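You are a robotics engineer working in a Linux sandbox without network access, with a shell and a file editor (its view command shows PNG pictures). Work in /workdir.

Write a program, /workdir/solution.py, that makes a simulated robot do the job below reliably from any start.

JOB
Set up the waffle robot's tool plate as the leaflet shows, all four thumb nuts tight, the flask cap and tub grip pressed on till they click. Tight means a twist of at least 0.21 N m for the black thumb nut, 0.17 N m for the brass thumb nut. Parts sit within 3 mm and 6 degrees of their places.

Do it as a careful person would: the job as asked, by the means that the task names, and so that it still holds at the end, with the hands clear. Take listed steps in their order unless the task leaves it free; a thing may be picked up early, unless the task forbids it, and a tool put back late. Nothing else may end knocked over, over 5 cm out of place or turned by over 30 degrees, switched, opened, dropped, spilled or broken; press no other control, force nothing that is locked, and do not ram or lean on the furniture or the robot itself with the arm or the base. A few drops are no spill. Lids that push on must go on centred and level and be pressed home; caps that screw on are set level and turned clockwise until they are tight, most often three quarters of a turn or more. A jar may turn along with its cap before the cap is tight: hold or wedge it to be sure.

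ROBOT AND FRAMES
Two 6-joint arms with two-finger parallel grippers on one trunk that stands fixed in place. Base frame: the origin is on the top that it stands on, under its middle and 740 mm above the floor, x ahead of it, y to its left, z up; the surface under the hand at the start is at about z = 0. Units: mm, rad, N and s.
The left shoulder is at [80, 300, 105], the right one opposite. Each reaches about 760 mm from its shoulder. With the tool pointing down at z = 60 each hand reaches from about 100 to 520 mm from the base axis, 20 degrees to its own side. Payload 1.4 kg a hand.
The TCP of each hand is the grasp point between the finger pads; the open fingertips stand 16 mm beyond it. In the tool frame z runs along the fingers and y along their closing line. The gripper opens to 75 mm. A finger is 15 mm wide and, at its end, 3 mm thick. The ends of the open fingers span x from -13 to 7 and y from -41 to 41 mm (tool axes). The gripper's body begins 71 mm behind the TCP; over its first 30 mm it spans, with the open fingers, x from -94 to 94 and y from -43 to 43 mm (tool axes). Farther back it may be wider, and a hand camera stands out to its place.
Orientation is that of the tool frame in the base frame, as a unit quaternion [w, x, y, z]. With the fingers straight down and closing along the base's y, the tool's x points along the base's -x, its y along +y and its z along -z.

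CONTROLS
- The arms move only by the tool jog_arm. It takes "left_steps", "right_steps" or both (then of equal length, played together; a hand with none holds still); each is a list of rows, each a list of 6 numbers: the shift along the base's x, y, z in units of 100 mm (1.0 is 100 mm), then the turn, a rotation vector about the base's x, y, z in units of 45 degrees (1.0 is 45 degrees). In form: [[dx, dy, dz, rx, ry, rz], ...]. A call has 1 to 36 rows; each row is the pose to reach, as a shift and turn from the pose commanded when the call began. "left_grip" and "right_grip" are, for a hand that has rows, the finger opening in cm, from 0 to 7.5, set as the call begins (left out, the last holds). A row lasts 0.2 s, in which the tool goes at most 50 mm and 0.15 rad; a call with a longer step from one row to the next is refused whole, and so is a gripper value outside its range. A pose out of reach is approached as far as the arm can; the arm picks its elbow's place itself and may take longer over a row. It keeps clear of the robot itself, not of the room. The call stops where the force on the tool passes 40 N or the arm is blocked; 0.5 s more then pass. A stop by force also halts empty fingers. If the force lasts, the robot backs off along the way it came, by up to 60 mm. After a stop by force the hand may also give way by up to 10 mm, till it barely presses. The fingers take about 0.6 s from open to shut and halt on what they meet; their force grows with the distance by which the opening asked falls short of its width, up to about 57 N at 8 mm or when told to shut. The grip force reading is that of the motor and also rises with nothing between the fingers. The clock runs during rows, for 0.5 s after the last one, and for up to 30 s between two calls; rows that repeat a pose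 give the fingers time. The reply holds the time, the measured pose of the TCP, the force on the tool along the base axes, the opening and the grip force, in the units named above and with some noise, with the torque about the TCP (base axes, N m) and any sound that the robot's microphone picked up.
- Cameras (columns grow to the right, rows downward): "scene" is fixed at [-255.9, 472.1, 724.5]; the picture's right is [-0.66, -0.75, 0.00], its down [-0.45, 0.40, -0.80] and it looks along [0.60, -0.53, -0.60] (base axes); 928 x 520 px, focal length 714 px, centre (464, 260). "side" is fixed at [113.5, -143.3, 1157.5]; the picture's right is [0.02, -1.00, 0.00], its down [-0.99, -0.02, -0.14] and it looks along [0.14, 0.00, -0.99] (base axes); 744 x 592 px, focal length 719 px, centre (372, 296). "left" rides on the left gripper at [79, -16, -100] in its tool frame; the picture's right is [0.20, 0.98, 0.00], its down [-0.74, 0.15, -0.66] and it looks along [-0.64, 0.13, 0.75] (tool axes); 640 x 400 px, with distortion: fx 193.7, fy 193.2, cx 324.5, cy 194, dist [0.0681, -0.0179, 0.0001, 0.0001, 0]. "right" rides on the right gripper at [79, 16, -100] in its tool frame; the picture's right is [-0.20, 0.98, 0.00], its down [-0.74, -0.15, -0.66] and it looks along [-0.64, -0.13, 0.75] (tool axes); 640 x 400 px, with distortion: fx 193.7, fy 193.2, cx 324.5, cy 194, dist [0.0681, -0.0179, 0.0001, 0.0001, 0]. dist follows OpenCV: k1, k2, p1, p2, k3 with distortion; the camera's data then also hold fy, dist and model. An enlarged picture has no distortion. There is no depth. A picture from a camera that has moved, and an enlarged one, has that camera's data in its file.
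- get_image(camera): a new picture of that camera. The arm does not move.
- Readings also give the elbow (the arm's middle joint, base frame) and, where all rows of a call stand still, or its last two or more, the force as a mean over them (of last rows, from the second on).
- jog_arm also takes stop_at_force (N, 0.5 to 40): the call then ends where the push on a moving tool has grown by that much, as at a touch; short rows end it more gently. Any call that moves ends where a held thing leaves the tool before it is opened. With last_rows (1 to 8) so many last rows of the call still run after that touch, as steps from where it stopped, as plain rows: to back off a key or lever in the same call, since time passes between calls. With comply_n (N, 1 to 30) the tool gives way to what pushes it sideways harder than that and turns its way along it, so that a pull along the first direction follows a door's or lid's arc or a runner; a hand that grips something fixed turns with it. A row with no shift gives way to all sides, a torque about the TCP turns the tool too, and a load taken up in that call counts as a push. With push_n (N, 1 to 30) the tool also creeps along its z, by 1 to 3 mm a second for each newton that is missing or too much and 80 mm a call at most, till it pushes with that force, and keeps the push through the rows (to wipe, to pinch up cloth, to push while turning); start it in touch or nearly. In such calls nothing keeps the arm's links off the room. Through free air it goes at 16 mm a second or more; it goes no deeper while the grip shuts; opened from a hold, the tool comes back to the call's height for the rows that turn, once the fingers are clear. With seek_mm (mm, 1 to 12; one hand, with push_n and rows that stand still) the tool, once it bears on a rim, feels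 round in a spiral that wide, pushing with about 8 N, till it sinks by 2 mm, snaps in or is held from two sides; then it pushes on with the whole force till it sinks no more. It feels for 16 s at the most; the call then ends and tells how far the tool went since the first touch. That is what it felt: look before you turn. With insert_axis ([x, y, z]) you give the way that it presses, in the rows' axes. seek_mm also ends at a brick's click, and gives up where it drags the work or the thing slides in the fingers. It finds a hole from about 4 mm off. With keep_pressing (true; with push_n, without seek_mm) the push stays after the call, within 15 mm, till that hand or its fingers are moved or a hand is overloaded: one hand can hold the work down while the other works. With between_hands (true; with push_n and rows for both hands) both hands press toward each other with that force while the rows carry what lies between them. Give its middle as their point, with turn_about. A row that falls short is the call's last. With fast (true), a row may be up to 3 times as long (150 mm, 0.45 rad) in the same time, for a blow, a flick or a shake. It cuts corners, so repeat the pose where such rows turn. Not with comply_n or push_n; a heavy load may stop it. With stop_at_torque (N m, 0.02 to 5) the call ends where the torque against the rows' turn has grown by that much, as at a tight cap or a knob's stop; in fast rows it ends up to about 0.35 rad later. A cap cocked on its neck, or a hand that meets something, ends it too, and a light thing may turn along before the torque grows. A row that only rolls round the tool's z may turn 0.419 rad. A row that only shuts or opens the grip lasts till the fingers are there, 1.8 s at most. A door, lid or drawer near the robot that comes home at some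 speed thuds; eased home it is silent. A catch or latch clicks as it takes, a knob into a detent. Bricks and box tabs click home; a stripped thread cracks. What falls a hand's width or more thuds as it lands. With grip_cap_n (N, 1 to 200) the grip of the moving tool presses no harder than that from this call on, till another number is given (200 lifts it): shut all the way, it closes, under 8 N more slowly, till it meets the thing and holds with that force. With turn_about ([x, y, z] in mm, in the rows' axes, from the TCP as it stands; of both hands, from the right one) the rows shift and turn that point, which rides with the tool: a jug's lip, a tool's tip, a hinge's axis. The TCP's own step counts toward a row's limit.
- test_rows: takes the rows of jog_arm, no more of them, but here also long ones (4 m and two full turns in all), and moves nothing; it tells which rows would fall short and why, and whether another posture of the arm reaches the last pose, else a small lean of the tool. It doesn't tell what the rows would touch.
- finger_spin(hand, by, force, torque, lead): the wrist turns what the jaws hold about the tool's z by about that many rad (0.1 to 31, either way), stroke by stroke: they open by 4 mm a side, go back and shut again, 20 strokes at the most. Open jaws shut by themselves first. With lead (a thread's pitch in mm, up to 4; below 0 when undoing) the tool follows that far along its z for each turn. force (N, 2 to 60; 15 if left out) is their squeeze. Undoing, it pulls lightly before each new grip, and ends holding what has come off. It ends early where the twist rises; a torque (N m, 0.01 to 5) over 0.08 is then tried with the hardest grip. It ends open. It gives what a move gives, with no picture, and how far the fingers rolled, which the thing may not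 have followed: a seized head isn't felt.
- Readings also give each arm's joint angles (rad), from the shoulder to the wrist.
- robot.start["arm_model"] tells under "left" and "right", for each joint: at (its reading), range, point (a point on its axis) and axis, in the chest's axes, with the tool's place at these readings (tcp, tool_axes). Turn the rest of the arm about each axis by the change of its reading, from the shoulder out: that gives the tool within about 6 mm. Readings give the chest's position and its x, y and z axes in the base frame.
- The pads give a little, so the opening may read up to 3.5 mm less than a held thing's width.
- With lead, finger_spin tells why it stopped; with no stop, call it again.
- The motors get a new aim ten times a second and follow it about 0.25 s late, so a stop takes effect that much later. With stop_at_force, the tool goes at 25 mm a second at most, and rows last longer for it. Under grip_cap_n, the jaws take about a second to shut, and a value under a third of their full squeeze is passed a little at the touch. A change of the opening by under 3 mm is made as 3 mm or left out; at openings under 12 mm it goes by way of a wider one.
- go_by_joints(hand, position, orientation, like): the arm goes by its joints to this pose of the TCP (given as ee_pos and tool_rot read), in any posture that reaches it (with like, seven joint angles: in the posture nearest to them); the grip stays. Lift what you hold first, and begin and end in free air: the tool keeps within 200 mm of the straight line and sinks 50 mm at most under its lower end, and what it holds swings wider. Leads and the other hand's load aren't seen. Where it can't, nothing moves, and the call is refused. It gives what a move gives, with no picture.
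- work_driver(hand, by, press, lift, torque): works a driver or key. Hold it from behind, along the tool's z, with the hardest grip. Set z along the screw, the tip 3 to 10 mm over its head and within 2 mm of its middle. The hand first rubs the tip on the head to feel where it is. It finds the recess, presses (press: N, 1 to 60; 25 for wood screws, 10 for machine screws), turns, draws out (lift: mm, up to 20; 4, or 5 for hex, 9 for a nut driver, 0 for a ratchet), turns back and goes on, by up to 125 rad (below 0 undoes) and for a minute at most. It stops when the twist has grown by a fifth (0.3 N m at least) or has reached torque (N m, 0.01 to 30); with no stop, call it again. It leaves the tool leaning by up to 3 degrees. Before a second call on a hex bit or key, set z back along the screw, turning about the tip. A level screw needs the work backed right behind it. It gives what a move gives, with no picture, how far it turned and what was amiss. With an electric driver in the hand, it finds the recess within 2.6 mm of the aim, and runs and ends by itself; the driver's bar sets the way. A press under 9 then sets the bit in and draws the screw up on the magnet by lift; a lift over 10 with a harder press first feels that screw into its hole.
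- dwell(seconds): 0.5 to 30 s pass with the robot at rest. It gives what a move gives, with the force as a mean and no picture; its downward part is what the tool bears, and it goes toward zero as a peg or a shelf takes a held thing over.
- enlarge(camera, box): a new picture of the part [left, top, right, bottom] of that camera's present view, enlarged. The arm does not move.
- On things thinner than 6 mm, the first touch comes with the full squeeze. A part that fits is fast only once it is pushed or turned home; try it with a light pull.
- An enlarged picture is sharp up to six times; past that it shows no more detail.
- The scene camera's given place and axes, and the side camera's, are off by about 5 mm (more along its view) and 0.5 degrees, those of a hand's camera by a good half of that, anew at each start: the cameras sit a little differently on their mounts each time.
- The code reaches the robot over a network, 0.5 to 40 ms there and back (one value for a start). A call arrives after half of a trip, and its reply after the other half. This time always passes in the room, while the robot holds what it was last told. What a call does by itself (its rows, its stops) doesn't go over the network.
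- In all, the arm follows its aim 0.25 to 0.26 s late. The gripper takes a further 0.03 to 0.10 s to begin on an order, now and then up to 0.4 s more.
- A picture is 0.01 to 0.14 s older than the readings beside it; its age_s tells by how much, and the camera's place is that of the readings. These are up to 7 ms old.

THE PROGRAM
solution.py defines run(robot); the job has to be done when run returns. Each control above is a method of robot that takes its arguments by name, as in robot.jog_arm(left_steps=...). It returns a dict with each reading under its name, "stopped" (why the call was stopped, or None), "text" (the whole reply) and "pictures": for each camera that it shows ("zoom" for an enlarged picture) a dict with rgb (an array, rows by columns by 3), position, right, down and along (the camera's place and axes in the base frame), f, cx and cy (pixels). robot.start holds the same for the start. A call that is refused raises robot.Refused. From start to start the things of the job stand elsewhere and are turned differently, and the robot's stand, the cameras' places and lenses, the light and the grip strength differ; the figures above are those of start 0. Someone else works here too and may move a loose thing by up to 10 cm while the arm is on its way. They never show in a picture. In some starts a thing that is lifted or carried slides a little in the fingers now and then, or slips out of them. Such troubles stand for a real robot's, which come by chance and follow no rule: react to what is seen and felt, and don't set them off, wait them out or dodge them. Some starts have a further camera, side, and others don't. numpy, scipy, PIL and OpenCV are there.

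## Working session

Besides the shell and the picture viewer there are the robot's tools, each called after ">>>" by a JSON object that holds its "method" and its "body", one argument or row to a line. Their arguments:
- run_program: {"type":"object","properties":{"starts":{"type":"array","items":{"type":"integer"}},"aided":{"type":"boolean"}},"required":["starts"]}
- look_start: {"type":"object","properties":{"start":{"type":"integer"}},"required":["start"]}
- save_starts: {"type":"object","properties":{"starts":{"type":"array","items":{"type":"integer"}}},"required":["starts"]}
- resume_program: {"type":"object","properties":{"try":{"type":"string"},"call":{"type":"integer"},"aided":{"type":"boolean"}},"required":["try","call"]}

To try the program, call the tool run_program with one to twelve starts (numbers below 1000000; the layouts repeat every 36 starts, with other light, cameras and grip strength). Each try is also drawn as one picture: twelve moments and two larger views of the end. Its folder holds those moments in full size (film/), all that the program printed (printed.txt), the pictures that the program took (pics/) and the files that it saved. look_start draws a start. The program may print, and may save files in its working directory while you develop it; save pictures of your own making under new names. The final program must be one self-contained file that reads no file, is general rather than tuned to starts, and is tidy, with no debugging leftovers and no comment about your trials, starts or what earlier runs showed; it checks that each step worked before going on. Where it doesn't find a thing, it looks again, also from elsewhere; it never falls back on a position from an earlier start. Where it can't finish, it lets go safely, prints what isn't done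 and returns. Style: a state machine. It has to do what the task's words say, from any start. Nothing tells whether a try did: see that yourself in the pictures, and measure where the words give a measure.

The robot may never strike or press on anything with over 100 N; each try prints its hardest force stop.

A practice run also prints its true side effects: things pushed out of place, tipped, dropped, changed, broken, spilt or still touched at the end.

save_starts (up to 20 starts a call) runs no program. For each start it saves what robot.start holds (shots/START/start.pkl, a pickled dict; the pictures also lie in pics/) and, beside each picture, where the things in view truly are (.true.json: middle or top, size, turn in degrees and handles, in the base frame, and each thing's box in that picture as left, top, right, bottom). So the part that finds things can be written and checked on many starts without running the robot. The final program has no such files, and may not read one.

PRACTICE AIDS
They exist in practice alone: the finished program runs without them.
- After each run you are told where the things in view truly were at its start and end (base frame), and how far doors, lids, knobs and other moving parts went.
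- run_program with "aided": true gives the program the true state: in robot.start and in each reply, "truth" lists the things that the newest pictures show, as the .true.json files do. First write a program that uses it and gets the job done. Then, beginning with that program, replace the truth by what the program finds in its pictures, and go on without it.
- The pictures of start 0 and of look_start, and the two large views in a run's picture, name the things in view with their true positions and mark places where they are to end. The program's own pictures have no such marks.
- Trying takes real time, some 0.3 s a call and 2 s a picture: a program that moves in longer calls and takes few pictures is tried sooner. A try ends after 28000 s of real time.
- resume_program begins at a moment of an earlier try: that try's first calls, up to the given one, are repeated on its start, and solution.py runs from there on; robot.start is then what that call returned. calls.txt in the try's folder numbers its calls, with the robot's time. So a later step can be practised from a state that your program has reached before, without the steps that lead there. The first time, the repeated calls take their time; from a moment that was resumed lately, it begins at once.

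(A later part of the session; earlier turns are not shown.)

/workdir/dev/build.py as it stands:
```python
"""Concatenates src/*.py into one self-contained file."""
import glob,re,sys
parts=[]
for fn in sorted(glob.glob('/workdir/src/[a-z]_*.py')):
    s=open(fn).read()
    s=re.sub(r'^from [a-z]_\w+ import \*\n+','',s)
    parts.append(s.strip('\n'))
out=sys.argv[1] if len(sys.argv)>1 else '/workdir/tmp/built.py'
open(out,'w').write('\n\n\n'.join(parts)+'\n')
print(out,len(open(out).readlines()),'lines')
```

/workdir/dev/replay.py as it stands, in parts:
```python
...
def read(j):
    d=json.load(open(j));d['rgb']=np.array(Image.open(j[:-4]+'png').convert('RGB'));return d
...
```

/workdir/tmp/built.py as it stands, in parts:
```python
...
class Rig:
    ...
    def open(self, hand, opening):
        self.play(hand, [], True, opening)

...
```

>>> {"method": "run_program", "body": {
  "starts": [235,219,221,223,226,227,229,231,233,234]
}}

```text
start 235: the program ran to its end; ended at 1254 s after 917 calls; force stops 0; side effects: none; picture: runs/067_start235/film.png
truly, at the start (base frame, mm): fork dock middle [259.0, 473.0, 6.0], turned 70.0 degrees; flask holder middle [478.0, 517.0, 18.0], turned -157.0 degrees; tub cradle middle [190.0, 43.0, 8.0], turned 79.0 degrees; fork body middle [372.0, 638.0, 23.0], turned 64.0 degrees; fork skewer middle [240.0, 681.0, 6.0], turned -76.0 degrees; fork skewer middle [385.0, 742.0, 6.0], turned -61.0 degrees; fork clamp middle [49.0, 495.0, 8.0], turned -143.0 degrees; small flask middle [619.0, -69.0, 46.0], turned 131.0 degrees; small batter tub middle [320.0, -178.0, 23.0], turned -36.0 degrees; corded pull block middle [441.0, 37.0, 16.0], turned 4.0 degrees; oil brush middle [430.0, 137.0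, 36.0], turned 137.0 degrees; black thumb nut middle [430.0, 403.0, 8.0], turned 168.0 degrees; black thumb nut middle [521.0, 158.0, 8.0], turned 172.0 degrees; black thumb nut middle [502.0, 323.0, 8.0], turned -106.0 degrees; brass thumb nut middle [137.0, 319.0, 8.0], turned -2.0 degrees; flask cap middle [492.0, 243.0, 9.0], turned -94.0 degrees
truly, at the end (base frame, mm): fork dock middle [276.0, 375.0, 18.0], turned -90.0 degrees; flask holder middle [278.0, 285.0, 30.0], turned -90.0 degrees; tub cradle middle [315.0, 200.0, 20.0], turned -90.0 degrees; fork body middle [304.0, 375.0, 38.0], turned -89.0 degrees; fork skewer middle [348.0, 393.0, 32.0], turned -91.0 degrees; fork skewer middle [348.0, 355.0, 32.0], turned -90.0 degrees; fork clamp middle [304.0, 375.0, 43.0], turned 88.0 degrees; small flask middle [306.0, 286.0, 62.0], turned 177.0 degrees; small batter tub middle [342.0, 200.0, 39.0], turned -90.0 degrees; corded pull block middle [260.0, 120.0, 28.0], turned 90.0 degrees; oil brush middle [360.0, 120.0, 52.0], turned 137.0 degrees; black thumb nut middle [237.0, 200.0, 30.0], turned 99.0 degrees; black thumb nut middle [237.0, 375.0, 30.0], turned 73.0 degrees; black thumb nut middle [237.0, 285.0, 30.0], turned -42.0 degrees; brass thumb nut middle [304.0, 375.0, 59.0], turned -127.0 degrees; flask cap middle [306.0, 286.0, 105.0], turned 71.0 degrees
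The plate is set up.
real 1655 cpu 138 MB 384

start 219: the program ran to its end; ended at 1131 s after 854 calls; force stops 0; side effects: none; picture: runs/067_start219/film.png
truly, at the start (base frame, mm): fork dock middle [220.0, 61.0, 6.0], turned -52.0 degrees; flask holder middle [401.0, 70.0, 18.0], turned 50.0 degrees; tub cradle middle [294.0, -371.0, 8.0], turned -101.0 degrees; fork body middle [236.0, 192.0, 23.0], turned -65.0 degrees; fork skewer middle [491.0, 171.0, 6.0], turned -84.0 degrees; fork skewer middle [228.0, 362.0, 6.0], turned -14.0 degrees; fork clamp middle [377.0, 239.0, 8.0], turned 94.0 degrees; small flask middle [444.0, -579.0, 46.0], turned -15.0 degrees; small batter tub middle [234.0, -464.0, 23.0], turned -88.0 degrees; corded pull block middle [404.0, -483.0, 16.0], turned 0.0 degrees; oil brush middle [239.0, -568.0, 36.0], turned 76.0 degrees; black thumb nut middle [538.0, -17.0, 8.0], turned 177.0 degrees; black thumb nut middle [497.0, -224.0, 8.0], turned 151.0 degrees; black thumb nut middle [431.0, -82.0, 8.0], turned -126.0 degrees; brass thumb nut middle [543.0, -85.0, 8.0], turned 127.0 degrees; flask cap middle [434.0, -144.0, 9.0], turned -103.0 degrees
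truly, at the end (base frame, mm): fork dock middle [276.0, -25.0, 18.0], turned -90.0 degrees; flask holder middle [279.0, -115.0, 30.0], turned -90.0 degrees; tub cradle middle [315.0, -200.0, 20.0], turned -90.0 degrees; fork body middle [304.0, -25.0, 38.0], turned -89.0 degrees; fork skewer middle [348.0, -6.0, 32.0], turned -90.0 degrees; fork skewer middle [348.0, -44.0, 32.0], turned -90.0 degrees; fork clamp middle [304.0, -25.0, 43.0], turned 88.0 degrees; small flask middle [305.0, -116.0, 62.0], turned -74.0 degrees; small batter tub middle [343.0, -200.0, 39.0], turned -90.0 degrees; corded pull block middle [260.0, -280.0, 28.0], turned 90.0 degrees; oil brush middle [360.0, -280.0, 52.0], turned 76.0 degrees; black thumb nut middle [237.0, -25.0, 30.0], turned 109.0 degrees; black thumb nut middle [237.0, -115.0, 30.0], turned 139.0 degrees; black thumb nut middle [237.0, -200.0, 30.0], turned -76.0 degrees; brass thumb nut middle [304.0, -25.0, 59.0], turned 82.0 degrees; flask cap middle [305.0, -116.0, 105.0], turned 63.0 degrees
The plate is set up.
real 1524 cpu 108 MB 367

start 221: the program ran to its end; ended at 1092 s after 748 calls; force stops 0; side effects: none; picture: runs/067_start221/film.png
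truly, at the start (base frame, mm): fork dock middle [268.0, 108.0, 6.0], turned 99.0 degrees; flask holder middle [420.0, 73.0, 18.0], turned -60.0 degrees; tub cradle middle [207.0, -397.0, 8.0], turned -89.0 degrees; fork body middle [242.0, 208.0, 23.0], turned -24.0 degrees; fork skewer middle [517.0, 196.0, 6.0], turned -74.0 degrees; fork skewer middle [219.0, 302.0, 6.0], turned 54.0 degrees; fork clamp middle [453.0, 309.0, 8.0], turned 15.0 degrees; small flask middle [592.0, -467.0, 46.0], turned -80.0 degrees; small batter tub middle [197.0, -511.0, 23.0], turned -101.0 degrees; corded pull block middle [389.0, -394.0, 16.0], turned 131.0 degrees; oil brush middle [473.0, -555.0, 36.0], turned -79.0 degrees; black thumb nut middle [483.0, -177.0, 8.0], turned -155.0 degrees; black thumb nut middle [192.0, -55.0, 8.0], turned 79.0 degrees; black thumb nut middle [516.0, -56.0, 8.0], turned -64.0 degrees; brass thumb nut middle [466.0, -291.0, 8.0], turned -12.0 degrees; flask cap middle [138.0, -138.0, 9.0], turned 47.0 degrees
truly, at the end (base frame, mm): fork dock middle [276.0, -25.0, 18.0], turned -90.0 degrees; flask holder middle [278.0, -115.0, 30.0], turned -90.0 degrees; tub cradle middle [315.0, -200.0, 20.0], turned -90.0 degrees; fork body middle [304.0, -26.0, 38.0], turned 91.0 degrees; fork skewer middle [348.0, -7.0, 32.0], turned -91.0 degrees; fork skewer middle [348.0, -45.0, 32.0], turned -91.0 degrees; fork clamp middle [304.0, -26.0, 43.0], turned -92.0 degrees; small flask middle [307.0, -115.0, 62.0], turned -65.0 degrees; small batter tub middle [342.0, -200.0, 39.0], turned -90.0 degrees; corded pull block middle [260.0, -280.0, 28.0], turned -89.0 degrees; oil brush middle [360.0, -280.0, 52.0], turned -168.0 degrees; black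 thumb nut middle [237.0, -115.0, 30.0], turned -137.0 degrees; black thumb nut middle [237.0, -200.0, 30.0], turned -72.0 degrees; black thumb nut middle [237.0, -25.0, 30.0], turned -43.0 degrees; brass thumb nut middle [304.0, -26.0, 59.0], turned -28.0 degrees; flask cap middle [307.0, -115.0, 105.0], turned 137.0 degrees
The plate is set up.
real 1400 cpu 95 MB 368

start 223: the program ran to its end; ended at 1211 s after 920 calls; force stops 0; side effects: none; picture: runs/067_start223/film.png
truly, at the start (base frame, mm): fork dock middle [186.0, 542.0, 6.0], turned 148.0 degrees; flask holder middle [309.0, 509.0, 18.0], turned -179.0 degrees; tub cradle middle [185.0, 43.0, 8.0], turned -102.0 degrees; fork body middle [80.0, 533.0, 23.0], turned 72.0 degrees; fork skewer middle [420.0, 622.0, 6.0], turned -9.0 degrees; fork skewer middle [288.0, 753.0, 6.0], turned -55.0 degrees; fork clamp middle [510.0, 616.0, 8.0], turned 94.0 degrees; small flask middle [437.0, 251.0, 46.0], turned -51.0 degrees; small batter tub middle [255.0, -138.0, 23.0], turned 154.0 degrees; corded pull block middle [453.0, -175.0, 16.0], turned -8.0 degrees; oil brush middle [496.0, 31.0, 36.0], turned -128.0 degrees; black thumb nut middle [503.0, 399.0, 8.0], turned -24.0 degrees; black thumb nut middle [152.0, 237.0, 8.0], turned -97.0 degrees; black thumb nut middle [461.0, 89.0, 8.0], turned 16.0 degrees; brass thumb nut middle [396.0, 19.0, 8.0], turned -134.0 degrees; flask cap middle [475.0, 157.0, 9.0], turned -34.0 degrees
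truly, at the end (base frame, mm): fork dock middle [276.0, 375.0, 18.0], turned -90.0 degrees; flask holder middle [279.0, 285.0, 30.0], turned -90.0 degrees; tub cradle middle [315.0, 200.0, 20.0], turned -90.0 degrees; fork body middle [304.0, 375.0, 38.0], turned 92.0 degrees; fork skewer middle [347.0, 395.0, 32.0], turned -90.0 degrees; fork skewer middle [348.0, 357.0, 32.0], turned -90.0 degrees; fork clamp middle [303.0, 375.0, 43.0], turned 89.0 degrees; small flask middle [305.0, 285.0, 62.0], turned 100.0 degrees; small batter tub middle [342.0, 200.0, 39.0], turned -90.0 degrees; corded pull block middle [260.0, 120.0, 28.0], turned 90.0 degrees; oil brush middle [360.0, 120.0, 52.0], turned -143.0 degrees; black thumb nut middle [237.0, 285.0, 30.0], turned -169.0 degrees; black thumb nut middle [237.0, 200.0, 30.0], turned -156.0 degrees; black thumb nut middle [237.0, 375.0, 30.0], turned 154.0 degrees; brass thumb nut middle [304.0, 375.0, 59.0], turned 59.0 degrees; flask cap middle [305.0, 285.0, 105.0], turned -80.0 degrees
The plate is set up.
real 1584 cpu 128 MB 386

start 226: the program ran to its end; ended at 1083 s after 782 calls; force stops 0; side effects: none; picture: runs/067_start226/film.png
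truly, at the start (base frame, mm): fork dock middle [279.0, 61.0, 6.0], turned -90.0 degrees; flask holder middle [329.0, 182.0, 18.0], turned 9.0 degrees; tub cradle middle [347.0, -408.0, 8.0], turned -93.0 degrees; fork body middle [111.0, 157.0, 23.0], turned 75.0 degrees; fork skewer middle [413.0, 118.0, 6.0], turned -2.0 degrees; fork skewer middle [183.0, 157.0, 6.0], turned -171.0 degrees; fork clamp middle [346.0, 321.0, 8.0], turned 116.0 degrees; small flask middle [481.0, -575.0, 46.0], turned 167.0 degrees; small batter tub middle [300.0, -630.0, 23.0], turned -35.0 degrees; corded pull block middle [506.0, -364.0, 16.0], turned -67.0 degrees; oil brush middle [447.0, -84.0, 36.0], turned -106.0 degrees; black thumb nut middle [448.0, -20.0, 8.0], turned -18.0 degrees; black thumb nut middle [132.0, -1.0, 8.0], turned 134.0 degrees; black thumb nut middle [486.0, 86.0, 8.0], turned 74.0 degrees; brass thumb nut middle [148.0, -65.0, 8.0], turned -108.0 degrees; flask cap middle [476.0, -282.0, 9.0], turned -128.0 degrees
truly, at the end (base frame, mm): fork dock middle [276.0, -25.0, 18.0], turned -90.0 degrees; flask holder middle [279.0, -115.0, 30.0], turned -90.0 degrees; tub cradle middle [314.0, -200.0, 20.0], turned -90.0 degrees; fork body middle [304.0, -25.0, 38.0], turned 91.0 degrees; fork skewer middle [348.0, -6.0, 32.0], turned -90.0 degrees; fork skewer middle [348.0, -44.0, 32.0], turned -90.0 degrees; fork clamp middle [304.0, -26.0, 43.0], turned 89.0 degrees; small flask middle [306.0, -115.0, 62.0], turned -133.0 degrees; small batter tub middle [341.0, -201.0, 39.0], turned -90.0 degrees; corded pull block middle [260.0, -280.0, 28.0], turned -90.0 degrees; oil brush middle [360.0, -281.0, 52.0], turned -121.0 degrees; black thumb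 nut middle [237.0, -115.0, 30.0], turned 115.0 degrees; black thumb nut middle [237.0, -200.0, 30.0], turned 76.0 degrees; black thumb nut middle [237.0, -25.0, 30.0], turned 19.0 degrees; brass thumb nut middle [304.0, -25.0, 59.0], turned -125.0 degrees; flask cap middle [306.0, -115.0, 105.0], turned 128.0 degrees
The plate is set up.
real 1333 cpu 83 MB 383

start 227: the program ran to its end; ended at 1063 s after 806 calls; force stops 0; side effects: none; picture: runs/067_start227/film.png
truly, at the start (base frame, mm): fork dock middle [263.0, 68.0, 6.0], turned -90.0 degrees; flask holder middle [407.0, 94.0, 18.0], turned -101.0 degrees; tub cradle middle [304.0, -377.0, 8.0], turned -103.0 degrees; fork body middle [163.0, 167.0, 23.0], turned 50.0 degrees; fork skewer middle [506.0, 176.0, 6.0], turned -92.0 degrees; fork skewer middle [331.0, 189.0, 6.0], turned 93.0 degrees; fork clamp middle [173.0, -42.0, 8.0], turned -128.0 degrees; small flask middle [306.0, -473.0, 46.0], turned -94.0 degrees; small batter tub middle [225.0, -515.0, 23.0], turned -169.0 degrees; corded pull block middle [559.0, -480.0, 16.0], turned -143.0 degrees; oil brush middle [452.0, -493.0, 36.0], turned -80.0 degrees; black thumb nut middle [169.0, -184.0, 8.0], turned -75.0 degrees; black thumb nut middle [432.0, -133.0, 8.0], turned 80.0 degrees; black thumb nut middle [513.0, 14.0, 8.0], turned -45.0 degrees; brass thumb nut middle [473.0, -319.0, 8.0], turned 159.0 degrees; flask cap middle [444.0, -245.0, 9.0], turned 34.0 degrees
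truly, at the end (base frame, mm): fork dock middle [276.0, -25.0, 18.0], turned -90.0 degrees; flask holder middle [279.0, -115.0, 30.0], turned -90.0 degrees; tub cradle middle [315.0, -200.0, 20.0], turned -90.0 degrees; fork body middle [304.0, -25.0, 38.0], turned 91.0 degrees; fork skewer middle [348.0, -44.0, 32.0], turned -90.0 degrees; fork skewer middle [348.0, -6.0, 32.0], turned -90.0 degrees; fork clamp middle [304.0, -25.0, 43.0], turned 89.0 degrees; small flask middle [306.0, -116.0, 62.0], turned -18.0 degrees; small batter tub middle [342.0, -200.0, 39.0], turned -90.0 degrees; corded pull block middle [260.0, -280.0, 28.0], turned 91.0 degrees; oil brush middle [360.0, -280.0, 52.0], turned -50.0 degrees; black thumb nut middle [237.0, -200.0, 30.0], turned -55.0 degrees; black thumb nut middle [237.0, -115.0, 30.0], turned -144.0 degrees; black thumb nut middle [237.0, -25.0, 30.0], turned -114.0 degrees; brass thumb nut middle [304.0, -25.0, 59.0], turned 158.0 degrees; flask cap middle [306.0, -116.0, 105.0], turned -114.0 degrees
The plate is set up.
real 1388 cpu 91 MB 367

start 229: the program ran to its end; ended at 1079 s after 801 calls; force stops 0; side effects: none; picture: runs/067_start229/film.png
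truly, at the start (base frame, mm): fork dock middle [278.0, 405.0, 6.0], turned -169.0 degrees; flask holder middle [408.0, 368.0, 18.0], turned -83.0 degrees; tub cradle middle [161.0, -65.0, 8.0], turned -98.0 degrees; fork body middle [335.0, 613.0, 23.0], turned -113.0 degrees; fork skewer middle [452.0, 505.0, 6.0], turned -126.0 degrees; fork skewer middle [315.0, 539.0, 6.0], turned -85.0 degrees; fork clamp middle [142.0, 505.0, 8.0], turned 128.0 degrees; small flask middle [274.0, -308.0, 46.0], turned -77.0 degrees; small batter tub middle [200.0, -205.0, 23.0], turned -56.0 degrees; corded pull block middle [510.0, -251.0, 16.0], turned 2.0 degrees; oil brush middle [313.0, -69.0, 36.0], turned 108.0 degrees; black thumb nut middle [159.0, 271.0, 8.0], turned -43.0 degrees; black thumb nut middle [437.0, 66.0, 8.0], turned -151.0 degrees; black thumb nut middle [445.0, 203.0, 8.0], turned -113.0 degrees; brass thumb nut middle [434.0, 126.0, 8.0], turned -107.0 degrees; flask cap middle [436.0, -25.0, 9.0], turned -11.0 degrees
truly, at the end (base frame, mm): fork dock middle [276.0, 275.0, 18.0], turned -90.0 degrees; flask holder middle [279.0, 185.0, 30.0], turned -90.0 degrees; tub cradle middle [314.0, 100.0, 20.0], turned -90.0 degrees; fork body middle [304.0, 275.0, 38.0], turned 91.0 degrees; fork skewer middle [348.0, 256.0, 32.0], turned -90.0 degrees; fork skewer middle [348.0, 294.0, 32.0], turned -90.0 degrees; fork clamp middle [304.0, 275.0, 43.0], turned -92.0 degrees; small flask middle [307.0, 184.0, 62.0], turned -107.0 degrees; small batter tub middle [341.0, 100.0, 39.0], turned -90.0 degrees; corded pull block middle [260.0, 20.0, 28.0], turned 90.0 degrees; oil brush middle [360.0, 20.0, 52.0], turned 124.0 degrees; black thumb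 nut middle [237.0, 100.0, 30.0], turned 145.0 degrees; black thumb nut middle [237.0, 275.0, 30.0], turned 172.0 degrees; black thumb nut middle [237.0, 185.0, 30.0], turned 82.0 degrees; brass thumb nut middle [304.0, 275.0, 59.0], turned 95.0 degrees; flask cap middle [307.0, 184.0, 105.0], turned -42.0 degrees
The plate is set up.
real 1392 cpu 99 MB 400

start 231: the program ran to its end; ended at 1177 s after 903 calls; force stops 0; side effects: none; picture: runs/067_start231/film.png
truly, at the start (base frame, mm): fork dock middle [163.0, 103.0, 6.0], turned -109.0 degrees; flask holder middle [460.0, 116.0, 18.0], turned -114.0 degrees; tub cradle middle [363.0, -371.0, 8.0], turned -89.0 degrees; fork body middle [137.0, -19.0, 23.0], turned 101.0 degrees; fork skewer middle [515.0, 348.0, 6.0], turned 11.0 degrees; fork skewer middle [209.0, 240.0, 6.0], turned 36.0 degrees; fork clamp middle [508.0, 228.0, 8.0], turned -122.0 degrees; small flask middle [585.0, -463.0, 46.0], turned 170.0 degrees; small batter tub middle [342.0, -577.0, 23.0], turned 11.0 degrees; corded pull block middle [529.0, -366.0, 16.0], turned -172.0 degrees; oil brush middle [456.0, -489.0, 36.0], turned 99.0 degrees; black thumb nut middle [458.0, -99.0, 8.0], turned -23.0 degrees; black thumb nut middle [461.0, -219.0, 8.0], turned -97.0 degrees; black thumb nut middle [535.0, -191.0, 8.0], turned 76.0 degrees; brass thumb nut middle [482.0, -298.0, 8.0], turned -7.0 degrees; flask cap middle [153.0, -199.0, 9.0], turned -46.0 degrees
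truly, at the end (base frame, mm): fork dock middle [277.0, -25.0, 18.0], turned -90.0 degrees; flask holder middle [279.0, -115.0, 30.0], turned -90.0 degrees; tub cradle middle [315.0, -200.0, 20.0], turned -90.0 degrees; fork body middle [304.0, -25.0, 38.0], turned 91.0 degrees; fork skewer middle [348.0, -44.0, 32.0], turned -90.0 degrees; fork skewer middle [348.0, -6.0, 32.0], turned -90.0 degrees; fork clamp middle [304.0, -25.0, 43.0], turned -91.0 degrees; small flask middle [307.0, -115.0, 62.0], turned -144.0 degrees; small batter tub middle [342.0, -200.0, 39.0], turned -90.0 degrees; corded pull block middle [260.0, -280.0, 28.0], turned 90.0 degrees; oil brush middle [360.0, -280.0, 52.0], turned -6.0 degrees; black thumb nut middle [237.0, -115.0, 30.0], turned -44.0 degrees; black thumb nut middle [237.0, -200.0, 30.0], turned -2.0 degrees; black thumb nut middle [237.0, -25.0, 30.0], turned 84.0 degrees; brass thumb nut middle [304.0, -25.0, 59.0], turned -17.0 degrees; flask cap middle [307.0, -115.0, 105.0], turned 104.0 degrees
The plate is set up.
real 1533 cpu 115 MB 498

start 233: the program ran to its end; ended at 1119 s after 849 calls; force stops 0; side effects: none; picture: runs/067_start233/film.png
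truly, at the start (base frame, mm): fork dock middle [168.0, -33.0, 6.0], turned -60.0 degrees; flask holder middle [441.0, -28.0, 18.0], turned -76.0 degrees; tub cradle middle [184.0, -464.0, 8.0], turned -128.0 degrees; fork body middle [219.0, 134.0, 23.0], turned -13.0 degrees; fork skewer middle [319.0, 68.0, 6.0], turned -87.0 degrees; fork skewer middle [508.0, 91.0, 6.0], turned -101.0 degrees; fork clamp middle [291.0, 205.0, 8.0], turned -99.0 degrees; small flask middle [378.0, -612.0, 46.0], turned 19.0 degrees; small batter tub middle [253.0, -647.0, 23.0], turned -137.0 degrees; corded pull block middle [516.0, -652.0, 16.0], turned 138.0 degrees; oil brush middle [389.0, -441.0, 36.0], turned 115.0 degrees; black thumb nut middle [459.0, -162.0, 8.0], turned -140.0 degrees; black thumb nut middle [164.0, -174.0, 8.0], turned -19.0 degrees; black thumb nut middle [168.0, -313.0, 8.0], turned -115.0 degrees; brass thumb nut middle [548.0, 6.0, 8.0], turned -9.0 degrees; flask cap middle [453.0, -511.0, 9.0], turned -174.0 degrees
truly, at the end (base frame, mm): fork dock middle [276.0, -125.0, 18.0], turned -90.0 degrees; flask holder middle [279.0, -215.0, 30.0], turned -90.0 degrees; tub cradle middle [314.0, -300.0, 20.0], turned -90.0 degrees; fork body middle [304.0, -125.0, 38.0], turned -89.0 degrees; fork skewer middle [348.0, -106.0, 32.0], turned -90.0 degrees; fork skewer middle [348.0, -144.0, 32.0], turned -90.0 degrees; fork clamp middle [304.0, -125.0, 43.0], turned -92.0 degrees; small flask middle [305.0, -214.0, 62.0], turned 109.0 degrees; small batter tub middle [341.0, -300.0, 39.0], turned -90.0 degrees; corded pull block middle [260.0, -380.0, 28.0], turned 90.0 degrees; oil brush middle [360.0, -380.0, 52.0], turned -81.0 degrees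; black thumb nut middle [237.0, -125.0, 30.0], turned 43.0 degrees; black thumb nut middle [237.0, -215.0, 30.0], turned -29.0 degrees; black thumb nut middle [237.0, -300.0, 30.0], turned -160.0 degrees; brass thumb nut middle [304.0, -125.0, 59.0], turned -118.0 degrees; flask cap middle [305.0, -214.0, 105.0], turned -99.0 degrees
The plate is set up.
real 1443 cpu 111 MB 371

start 234: the program ran to its end; ended at 1186 s after 895 calls; force stops 0; side effects: none; picture: runs/067_start234/film.png
truly, at the start (base frame, mm): fork dock middle [205.0, 194.0, 6.0], turned -106.0 degrees; flask holder middle [545.0, 223.0, 18.0], turned -84.0 degrees; tub cradle middle [324.0, -294.0, 8.0], turned -100.0 degrees; fork body middle [102.0, 50.0, 23.0], turned 157.0 degrees; fork skewer middle [393.0, 319.0, 6.0], turned 138.0 degrees; fork skewer middle [198.0, 330.0, 6.0], turned 22.0 degrees; fork clamp middle [480.0, 429.0, 8.0], turned -172.0 degrees; small flask middle [480.0, -494.0, 46.0], turned -22.0 degrees; small batter tub middle [276.0, -458.0, 23.0], turned 48.0 degrees; corded pull block middle [464.0, -407.0, 16.0], turned -22.0 degrees; oil brush middle [192.0, -221.0, 36.0], turned -25.0 degrees; black thumb nut middle [329.0, 168.0, 8.0], turned 86.0 degrees; black thumb nut middle [493.0, -33.0, 8.0], turned 52.0 degrees; black thumb nut middle [149.0, -75.0, 8.0], turned -117.0 degrees; brass thumb nut middle [502.0, -181.0, 8.0], turned -178.0 degrees; flask cap middle [470.0, 55.0, 9.0], turned -27.0 degrees
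truly, at the end (base frame, mm): fork dock middle [276.0, 75.0, 18.0], turned -90.0 degrees; flask holder middle [279.0, -15.0, 30.0], turned -90.0 degrees; tub cradle middle [315.0, -100.0, 20.0], turned -90.0 degrees; fork body middle [304.0, 75.0, 38.0], turned 91.0 degrees; fork skewer middle [348.0, 55.0, 32.0], turned -90.0 degrees; fork skewer middle [348.0, 93.0, 32.0], turned -90.0 degrees; fork clamp middle [304.0, 74.0, 43.0], turned -91.0 degrees; small flask middle [307.0, -15.0, 62.0], turned 53.0 degrees; small batter tub middle [342.0, -100.0, 39.0], turned -91.0 degrees; corded pull block middle [260.0, -180.0, 28.0], turned 91.0 degrees; oil brush middle [360.0, -180.0, 52.0], turned 169.0 degrees; black thumb nut middle [237.0, -15.0, 30.0], turned 14.0 degrees; black thumb nut middle [237.0, 75.0, 30.0], turned 71.0 degrees; black thumb nut middle [237.0, -100.0, 30.0], turned -159.0 degrees; brass thumb nut middle [304.0, 75.0, 59.0], turned 162.0 degrees; flask cap middle [307.0, -15.0, 105.0], turned 93.0 degrees
The plate is set up.
real 1493 cpu 125 MB 368
```

```bash
cd /workdir; cp -r src tmp/src_067; for r in runs/067_*; do echo "$r: $(grep -E '\] (!!|PUT_BACK|SHOVE|CLEAR_WAY|RESEAT|LOSE_LOAD|SEARCH|ABANDON)' $r/log.txt | sed 's/^[^ ]* //' | awk '{print $1=="!!"?$2:$1}' | sort | uniq -c | awk '{printf "%s×%s ",$2,$1}')"; grep -E "\] TIGHTEN" $r/log.txt | sed 's/^[^ ]* TIGHTEN //' | tr '\n' ';'; echo; done; python3 dev/build.py >/dev/null; sed -n 1,40p tmp/built.py; grep -nE "open\(|pickle|json|print\(|import " tmp/built.py | grep -v "rig.open\|def open"; grep -niE "trial|practice|start [0-9]|debug|todo|earlier run|layout|truth" tmp/built.py
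```

```text
runs/067_start219: SEARCH×1 
[-0.0 -0.0 -0.2] 0.0;[0.0 -0.0 0.2] 0.0;[-0.1 0.0 -0.0] 0.0;[-0.0 -0.0 -0.5] 0.0;
runs/067_start221: 
[0.1 -0.1 0.3] 0.0;[0.1 -0.1 0.6] 0.0;[0.0 -0.0 0.8] 0.0;[0.1 -0.1 -1.7] 0.0;
runs/067_start223: PUT_BACK×1 SEARCH×1 
[-0.1 -0.1 0.3] 0.0;[0.0 -0.1 0.4] 0.0;[-0.1 -0.1 1.1] 0.0;[0.0 -0.0 -1.2] 0.0;
runs/067_start226: Blocked×1 PUT_BACK×1 
[0.1 -0.0 0.3] 0.0;[-0.0 -0.0 0.1] 0.0;[0.1 -0.0 -0.1] 0.0;[-0.1 -0.0 -0.4] 0.0;
runs/067_start227: 
[0.1 -0.1 0.2] 0.0;[0.0 -0.1 0.2] 0.0;[0.1 0.1 0.2] 0.0;[0.0 -0.0 -1.3] 0.0;
runs/067_start229: SEARCH×1 
[-0.1 -0.1 0.1] 0.0;[-0.0 -0.1 0.3] 0.0;[0.1 -0.1 0.1] 0.0;[0.1 -0.0 -1.7] 0.0;
runs/067_start231: LOSE_LOAD×1 PUT_BACK×1 SEARCH×1 Slipped×1 
[0.1 -0.1 0.3] 0.0;[0.1 -0.0 0.5] 0.0;[0.1 -0.0 -0.2] 0.0;[0.0 -0.1 -0.9] 0.0;
runs/067_start233: SEARCH×1 
[-0.1 -0.2 0.1] 0.0;[0.0 -0.2 0.1] 0.0;[0.0 -0.1 1.2] 0.0;[0.2 0.0 -2.9] 0.0;
runs/067_start234: LOSE_LOAD×1 SEARCH×1 Slipped×1 
[0.0 -0.1 -0.2] 0.0;[0.0 -0.1 0.1] 0.0;[-0.1 0.0 -0.3] 0.0;[-0.0 -0.0 -0.4] 0.0;
runs/067_start235: Blocked×3 CLEAR_WAY×1 SEARCH×4 SHOVE×1 
[-0.1 -0.1 -0.1] 0.0;[0.0 -0.2 0.1] 0.0;[0.0 -0.1 0.1] 0.0;[0.2 0.1 -2.3] 0.0;
"""Sets up the waffle robot's tool plate as its leaflet shows.

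The parts are found by fitting edge models to the cameras' pictures. One Kalman filter holds
their poses together with the errors of both arms and of all cameras, and every picture refines
it. A planner picks grasps and stopovers, and a state machine takes the parts through the
leaflet's steps, checking each one. Lengths are in mm and angles in rad.
"""
import copy
import itertools
import re
from dataclasses import dataclass
from functools import cached_property

import cv2
import numpy as np
from scipy.spatial import ConvexHull
from scipy.spatial.transform import Rotation

# ---------------------------------------------------------------------------------- geometry

DEG = np.pi / 180
X, Y, Z = np.eye(3)


def rot(vector):
    """The rotation matrix of a rotation vector."""
    return cv2.Rodrigues(np.array(vector, float))[0]


def rotvec(matrix):
    """The rotation vector of a rotation matrix or of a pose."""
    return Rotation.from_matrix(matrix[..., :3, :3]).as_rotvec()


def frame(rotation=np.eye(3), origin=(0, 0, 0)):
    pose = np.eye(4)
    pose[:3, :3], pose[:3, 3] = rotation, origin
    return pose


8:import copy
9:import itertools
10:import re
11:from dataclasses import dataclass
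12:from functools import cached_property
14:import cv2
15:import numpy as np
16:from scipy.spatial import ConvexHull
17:from scipy.spatial.transform import Rotation
3086:        print(f'Not done: {undone}.' if undone else 'The plate is set up.')
```

```bash
cd /workdir && python3 - <<'EOF'
import ast,tokenize,io
s=open('tmp/built.py').read()
for t in tokenize.generate_tokens(io.StringIO(s).readline):
    if t.type==tokenize.COMMENT and t.start[0]<2430 and not t.string.startswith('# ---'): print(t.start[0],t.string[:115])
EOF
```

```text
95 # The joints are counted as yaw, shoulder, elbow, pitch, swing and roll. With all at zero the
96 # upper arm stands upright, the forearm points ahead and the fingers point down.
211 # point, tangent, both faces' normals, needs both faces
212 # centre, radius, slope, quadrant
213 # point on the axis, tangent, radius
215 # only so many of the solids hide its own edges
350 # Each part's origin is the middle of its main body's underside, as it sits on the plate. The
351 # plate's x runs to the right and its y away from the robot.
607 # (shape, pose in the camera's frame) of the camera's own hand
777 # takes them from where they were expected to where they are seen
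778 # of a further twist about the moved centre
779 # the information times the further twist that the picture alone asks for
780 # the share of the edges that the picture shows
840 # how far the fingertips best reach beyond the centre
849 # width, length, bottom and top of the plain piece by which it is spotted
852 # how many times it looks the same in a turn; 0 if it is round
854 # the share of its edges that a picture must show
855 # the most that the fingers may press on it (N)
856 # how far it can shift in its seat
857 # it looks much the same turned end for end
858 # the share of its edges that a close picture usually shows at least
859 # the ways it may lie on the table, the usual one first
860 # further ways in which it may lie after a fall
987 # the part that it sits on
988 # where it ends, in that part's frame
989 # how far above its seat it first meets anything
990 # how far above its seat it comes to rest by its own weight
991 # the pitch of a nut's thread
992 # at which a nut is tight (N m)
994 # how far behind its origin the end lies that is to go in first
995 # the fitted parts that cannot leave their places once it is done
1023 # The filter's state holds, for each arm, its joints' offset, slop, flex and play under load and a
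1024 # twist each for its base, its fingertips and its camera's mount; for each fixed camera a twist;
1025 # and for each body a twist about its origin, in the axes of the table or of the hand holding it.
1034 # where the fingers press on a part, in the tool's frame
1046 # its pose on the table or in the hand; None while it is not found
1048 # of the place where it is held
1049 # how far it may have swung about the fingers' closing line
1050 # pictures in a row that should have shown it and did not
1051 # it may have moved since it was last seen
1052 # how convincing its best sighting was
1053 # a second picture has borne it out
1055 # it is fitted and cannot leave its place
1056 # it was heard to snap home
1057 # it seems to be in its place, but what lies on it says otherwise
1058 # a search from several sides has put it where it is
1059 # the pose near which to look for it when it has gone missing
1060 # how much speaks for that pose, if it is a guess from a survey
1061 # it went missing from some height, so it may have turned over
1079 # hands, and poses that they could not get to
1394 # z, back edge, thickness
1602 # its pose in the camera's frame
1605 # the share of its edges that lie in the open
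1783 # grows with the number of its edges that are seen
1784 # several views show it plainly
1884 # the tool's pose in the part's frame
1887 # the symmetry by which the part is taken
1888 # by how much the fingers meet it askew
1889 # with which they come down on it
1890 # where the part is set down; for a final move, the symmetry at its goal
1999 # [twin, hand, grasp]
2099 # the opening with which a part is pushed
2100 # the tool's lean, cant and roll
2327 # the hand that moved last, and where it was bound
```

```bash
cd /workdir && for r in runs/063_* runs/066_*; do echo "$r $(grep -E '\] TIGHTEN' $r/log.txt | tail -1 | sed 's/^[^ ]* TIGHTEN //')"; done | column -c 160; for s in 233 235 221; do echo $s; grep -E "\] (RUN_DOWN|TIGHTEN|CHECK)|view.*brass" runs/067_start$s/log.txt | awk '/RUN_DOWN|TIGHTEN|CHECK/{ if(v!="") print $2,$3,$4,$5,"|",v; v=""} /view/{ $1=$2=$3=$4=""; v=$0}' | tail -19 | head -14 | cut -c1-110; done; grep -n "def clamp_shape" -A16 src/c_shapes.py; grep -n "def fork_body_shape" -A24 src/c_shapes.py
```

```text
233
CHECK [0.2 -0.1 -0.5] |     plate 0.93 cradle 0.90 grip 0.77 nut 0.90 nut 0.87 nut 0.89 brush 0.86 holder 0.99
CHECK [0.2 0.3 -0.3] |     plate 0.85 cradle 0.91 brush 0.81 brass 0.86 cap 0.86 holder 0.85
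CHECK [-0.6 0.1 -0.1] |     brass 0.89 skewer 0.94
RUN_DOWN [0.2 -0.4 5.1] |     dock 0.95 clamp 0.98 brass 0.96 body 0.69 plate 0.97
RUN_DOWN [-0.0 -0.2 4.0] |     clamp 0.94 dock 0.89 body 0.61 brass 0.93
RUN_DOWN [0.0 -0.1 3.3] |     clamp 0.93 dock 0.90 body 0.56 brass 0.91
RUN_DOWN [-0.0 -0.1 2.5] |     clamp 0.92 dock 0.91 body 0.70 brass 0.92
RUN_DOWN [0.1 -0.1 1.4] |     clamp 0.88 dock 0.88 body 0.74 brass 0.89
RUN_DOWN [0.0 -0.1 0.6] |     clamp 0.94 dock 0.93 body 0.78 brass 0.86
RUN_DOWN [0.1 -0.1 -0.4] |     clamp 0.93 dock 0.92 body 0.70 brass 0.89
RUN_DOWN [0.1 0.1 -1.0] |     clamp 0.93 dock 0.88 body 0.82 brass 0.90
RUN_DOWN [0.2 0.1 -1.8] |     clamp 0.92 dock 0.90 body 0.84 brass 0.89
RUN_DOWN [0.1 0.1 -2.5] |     clamp 0.93 dock 0.89 body 0.79 brass 0.89
TIGHTEN [0.2 0.0 -2.9] |     clamp 0.92 dock 0.88 body 0.83 brass 0.82
235
CHECK [0.3 0.2 0.2] |     plate 0.92 brass 0.97 cradle 0.96
CHECK [-0.1 0.0 -0.6] |     plate 0.81 skewer 0.68 brass 0.85 holder 0.93 body 0.89 dock 0.97
RUN_DOWN [0.4 -0.0 5.2] |     dock 0.97 clamp 0.92 brass 0.93 body 0.78 nut 0.79 plate 0.97
RUN_DOWN [0.1 -0.1 4.2] |     clamp 0.94 dock 0.94 body 0.76 brass 0.93
RUN_DOWN [0.2 -0.1 2.8] |     clamp 0.92 dock 0.95 body 0.57 brass 0.90
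RUN_DOWN [-0.0 -0.1 2.3] |     clamp 0.93 dock 0.96 body 0.62 brass 0.93
RUN_DOWN [0.0 0.0 1.7] |     clamp 0.94 dock 0.96 body 0.59 brass 0.88
RUN_DOWN [0.1 0.0 1.1] |     clamp 0.91 dock 0.97 body 0.55 brass 0.91
RUN_DOWN [0.0 -0.1 0.3] |     clamp 0.88 dock 0.95 body 0.51 brass 0.89
RUN_DOWN [0.0 -0.0 -0.2] |     clamp 0.91 dock 0.96 body 0.62 brass 0.88
RUN_DOWN [0.1 -0.0 -1.0] |     clamp 0.88 dock 0.94 body 0.62 brass 0.87
RUN_DOWN [0.1 0.1 -1.7] |     clamp 0.94 dock 0.97 body 0.75 brass 0.85
TIGHTEN [0.2 0.1 -2.3] |     clamp 0.91 dock 0.96 body 0.73 brass 0.84
CHECK [0.2 0.0 -2.2] |     dock 0.93 clamp 0.99 plate 0.99 body 0.86 nut 0.73 brass 0.87
221
CHECK [0.0 -0.1 -0.1] |     plate 0.90 cradle 0.97 pull 0.96 stand 0.99 grip 0.82 nut 0.97 nut 0.95 cap 0.94 b
RUN_DOWN [0.2 0.0 5.0] |     clamp 0.94 brass 0.95 dock 0.84 nut 0.59 body 0.76 plate 0.98
RUN_DOWN [0.0 0.0 4.4] |     clamp 0.88 dock 0.92 nut 0.56 brass 0.95
RUN_DOWN [0.1 0.0 3.6] |     clamp 0.88 dock 0.75 nut 0.64 body 0.94 brass 0.93
RUN_DOWN [0.0 -0.0 2.9] |     clamp 0.91 dock 0.89 nut 0.58 body 0.85 brass 0.95
RUN_DOWN [0.0 0.0 2.3] |     clamp 0.90 dock 0.88 nut 0.63 brass 0.92
RUN_DOWN [0.1 0.0 1.4] |     clamp 0.89 dock 0.88 nut 0.56 body 0.87 brass 0.96
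RUN_DOWN [0.1 0.0 0.8] |     clamp 0.91 dock 0.83 nut 0.59 body 0.80 brass 0.94
RUN_DOWN [0.0 0.0 0.1] |     clamp 0.90 dock 0.86 nut 0.55 body 0.81 brass 0.92
RUN_DOWN [0.0 0.0 -0.6] |     clamp 0.92 dock 0.90 nut 0.55 body 0.85 brass 0.96
RUN_DOWN [0.0 -0.0 -1.2] |     clamp 0.91 dock 0.84 nut 0.46 body 0.80 brass 0.95
TIGHTEN [0.1 -0.1 -1.7] |     clamp 0.92 dock 0.78 nut 0.51 body 0.75 brass 0.95
CHECK [0.0 0.0 -1.5] |     dock 0.94 clamp 1.00 body 0.90 skewer 0.97 brass 0.92
CHECK [0.6 0.2 0.5] |     tub 0.71 holder 0.99 cradle 0.98 grip 0.79 plate 0.99 clamp 0.86 dock 0.71 brass 0.9
235:def clamp_shape():
236-    shape = Shape()
237-    shape.block(0, 0, 60, 36, 0, 16, 2.5, rings=('top',))
238-    shape.ring(0, 0, 60, 36, 2.5, 0, 'foot', keep=lambda x, y: abs(abs(x) - 19) > 7)
239-    shape.disc(0, 0, 6.8, 16, 'rim')
240-    shape.disc(0, 0, 6.8, 0, 'mouth')
241-    for x in (19, -19):
242-        shape.ring(x, 0, 13, 36, 0.1, 0, 'mouth', keep=lambda x, y: abs(y) < 17.5)
243-    return shape
244-
245-
246-def nut_shape(diameter, collar, bore):
247-    shape = Shape()
248-    shape.rod(0, 0, diameter, 5, 16)
249-    shape.rod(0, 0, collar, 0, 5, rings=('foot',))
250-    shape.disc(0, 0, bore, 16, 'rim')
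251-    shape.disc(0, 0, bore, 0, 'mouth')
214:def fork_body_shape():
215-    shape = Shape()
216-    shape.block(0, 0, 60, 44, 0, 10, 2, rings=('foot',))
217-    shape.block(0, 0, 25, 44, 10, 16, 0.3, rings=('top',), corners=())
218-    for i in (1, -1):
219-        shape.block(27.75 * i, 0, 4.5, 44, 10, 16, 0.3, rings=('top',), corners=((i, 1), (i, -1)))
220-        for j in (1, -1):
221-            shape.block(19 * i, 20.25 * j, 15, 3.5, 10, 13, 0.1, rings=('top',), corners=(),
222-                        keep=lambda x, y: abs(abs(x) - 19) < 6.5)
223-    shape.pin(0, 0, 6, 16, 45, 1)
224-    return shape
225-
226-
227-def skewer_shape():
228-    shape = Shape()
229-    shape.block(0, 0, 12, 36, 0, 12)
230-    shape.wire(grid([0], np.arange(19.5, 92, 3), [6]), Y, 1.5)
231-    shape.solid(0, 62, 2.4, 88, 4.8, 7.2)
232-    return shape
233-
234-
235-def clamp_shape():
236-    shape = Shape()
237-    shape.block(0, 0, 60, 36, 0, 16, 2.5, rings=('top',))
238-    shape.ring(0, 0, 60, 36, 2.5, 0, 'foot', keep=lambda x, y: abs(abs(x) - 19) > 7)bash: column: command not found
```

```bash
cd /workdir && for r in runs/063_* runs/066_*; do echo -n "${r#runs/} $(grep -E '\] TIGHTEN' $r/log.txt | tail -1 | sed 's/^[^ ]* TIGHTEN //');  "; done; echo; for r in runs/063_* runs/066_* runs/067_*; do echo -n "$(grep -E '\] AUDIT' $r/log.txt | tail -1 | grep -oE '(body|clamp|brass) \[[^]]*\] [0-9.]+' | tr '\n' ' ')"; echo; done
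```

```text
063_start149 [0.9 0.4 -0.9] 1.8;  063_start183 [0.6 0.6 -1.5] 0.7;  063_start184 [1.4 -0.3 -1.0] 1.3;  063_start185 [2.1 -1.4 -1.1] 0.4;  063_start187 [0.9 -0.9 0.0] 1.5;  063_start189 [-0.1 -0.0 0.9] 0.4;  063_start190 [-0.2 -0.8 -0.5] 0.6;  063_start191 [0.7 -0.9 -0.7] 1.1;  063_start193 [1.2 0.2 -1.3] 1.7;  063_start194 [-0.2 -0.2 -0.7] 0.7;  066_start189 [1.6 -1.1 -1.0] 0.6;  066_start216 [0.7 -0.1 -0.7] 0.9;  066_start217 [1.2 0.1 -1.2] 1.3;  066_start218 [1.4 -1.0 -1.1] 1.3;  066_start222 [0.2 -0.4 -1.5] 0.4;  066_start224 [1.6 -0.7 -1.4] 1.0;  066_start225 [2.1 -1.3 -1.0] 0.3;  066_start228 [0.7 -0.7 -0.5] 0.8;  066_start232 [0.0 -0.2 -1.0] 0.9;  066_start235 [2.5 -1.2 0.3] 1.5;  
body [-0.7 0.1 0.6] 1.5 clamp [0.4 0.3 -1.1] 2.0 brass [0.6 0.5 -1.3] 1.5 
body [-0.4 0.3 1.0] 2.1 clamp [-0.3 -0.3 -1.6] 3.3 brass [-0.6 -0.8 -1.8] 2.5 
body [0.2 0.7 -0.0] 1.9 clamp [0.7 -0.7 -0.8] 0.9 brass [0.7 -0.9 -0.8] 1.1 
body [-0.5 0.4 0.5] 2.2 clamp [0.5 -1.6 -0.9] 3.0 brass [0.2 -2.0 -1.1] 2.1 
body [-0.2 0.2 0.1] 0.9 clamp [0.8 0.2 -0.8] 1.8 brass [1.2 -0.5 -0.2] 0.3 

body [-0.4 0.1 0.3] 1.7 clamp [-0.2 -0.8 -0.8] 3.2 brass [-0.3 -1.2 -1.0] 1.3 
body [-0.2 -0.1 0.1] 1.2 clamp [0.4 0.2 -0.7] 2.4 brass [0.1 -0.0 -1.0] 0.8 
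body [0.3 -0.1 0.2] 1.1 clamp [-0.3 -0.1 -0.9] 2.6 brass [0.3 0.1 -1.3] 0.9 
body [-0.1 0.0 -0.1] 1.0 clamp [-0.2 -0.2 -0.8] 3.0 brass [0.1 -0.5 -0.8] 0.4 
body [-0.9 0.2 0.4] 0.6 clamp [1.1 0.1 -0.8] 0.9 brass [1.0 -0.1 -1.0] 1.0 
body [-0.5 0.1 0.2] 1.7 clamp [0.3 -1.0 -0.8] 3.0 brass [0.2 -1.5 -0.9] 1.8 
body [-0.2 -0.3 0.2] 1.7 clamp [0.5 0.6 -0.9] 1.8 brass [1.1 0.4 -0.9] 1.5 
body [-0.5 0.4 0.1] 0.7 clamp [0.6 -0.8 -0.8] 0.6 brass [0.5 -0.8 -1.0] 0.6 
body [-0.1 -0.2 0.2] 1.3 clamp [-0.4 -0.4 -0.6] 2.0 brass [-0.2 0.2 -1.2] 0.7 
body [-0.3 -0.2 0.3] 2.0 clamp [0.4 -0.8 -0.8] 2.3 brass [0.7 -1.1 -1.0] 1.4 
body [-1.6 0.5 0.5] 1.9 clamp [1.2 -1.0 -1.1] 2.5 brass [0.4 -0.8 -1.2] 2.4 
body [0.3 -0.3 0.3] 1.3 clamp [0.5 0.2 -0.8] 2.8 brass [0.9 -0.1 -0.7] 0.3 
body [-0.0 0.1 0.0] 1.3 clamp [0.3 0.2 -0.7] 2.6 brass [0.2 -0.4 -0.6] 0.7 

body [-0.1 0.1 0.2] 0.8 clamp [0.1 -0.0 -0.9] 3.1 brass [0.1 -0.0 -1.0] 0.0 
body [-0.1 0.3 0.4] 0.4 clamp [-0.2 -0.8 -1.0] 2.3 brass [-0.2 -0.5 -1.1] 0.0 
body [-1.2 1.1 0.2] 1.5 clamp [0.7 -1.3 -0.7] 0.9 brass [0.6 -0.6 -1.6] 0.0 
body [-0.2 -0.2 0.4] 0.9 clamp [-0.2 -0.6 -1.0] 1.9 brass [-0.2 -0.5 -1.1] 0.0 
body [-0.0 -0.3 0.5] 0.8 clamp [0.5 0.0 -0.7] 2.3 brass [0.1 -0.0 -1.2] 0.0 
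body [-0.1 -0.4 0.5] 0.5 clamp [0.3 0.2 -1.0] 2.2 brass [0.1 0.1 -1.3] 0.0 
body [0.1 -0.3 0.4] 0.8 clamp [0.1 -0.1 -0.7] 2.4 brass [0.0 -0.1 -1.1] 0.0 
body [-0.3 0.6 0.3] 0.3 clamp [0.2 -0.7 -1.0] 1.5 brass [0.3 -0.4 -1.8] 0.0 
body [-0.0 -0.3 -0.2] 0.7 clamp [0.2 -0.2 -0.6] 2.0 brass [-0.0 0.0 -0.4] 0.0 
body [-0.9 0.7 0.2] 1.3 clamp [1.0 -1.0 -0.6] 0.5 brass [0.4 -0.2 -1.7] 0.0 
```

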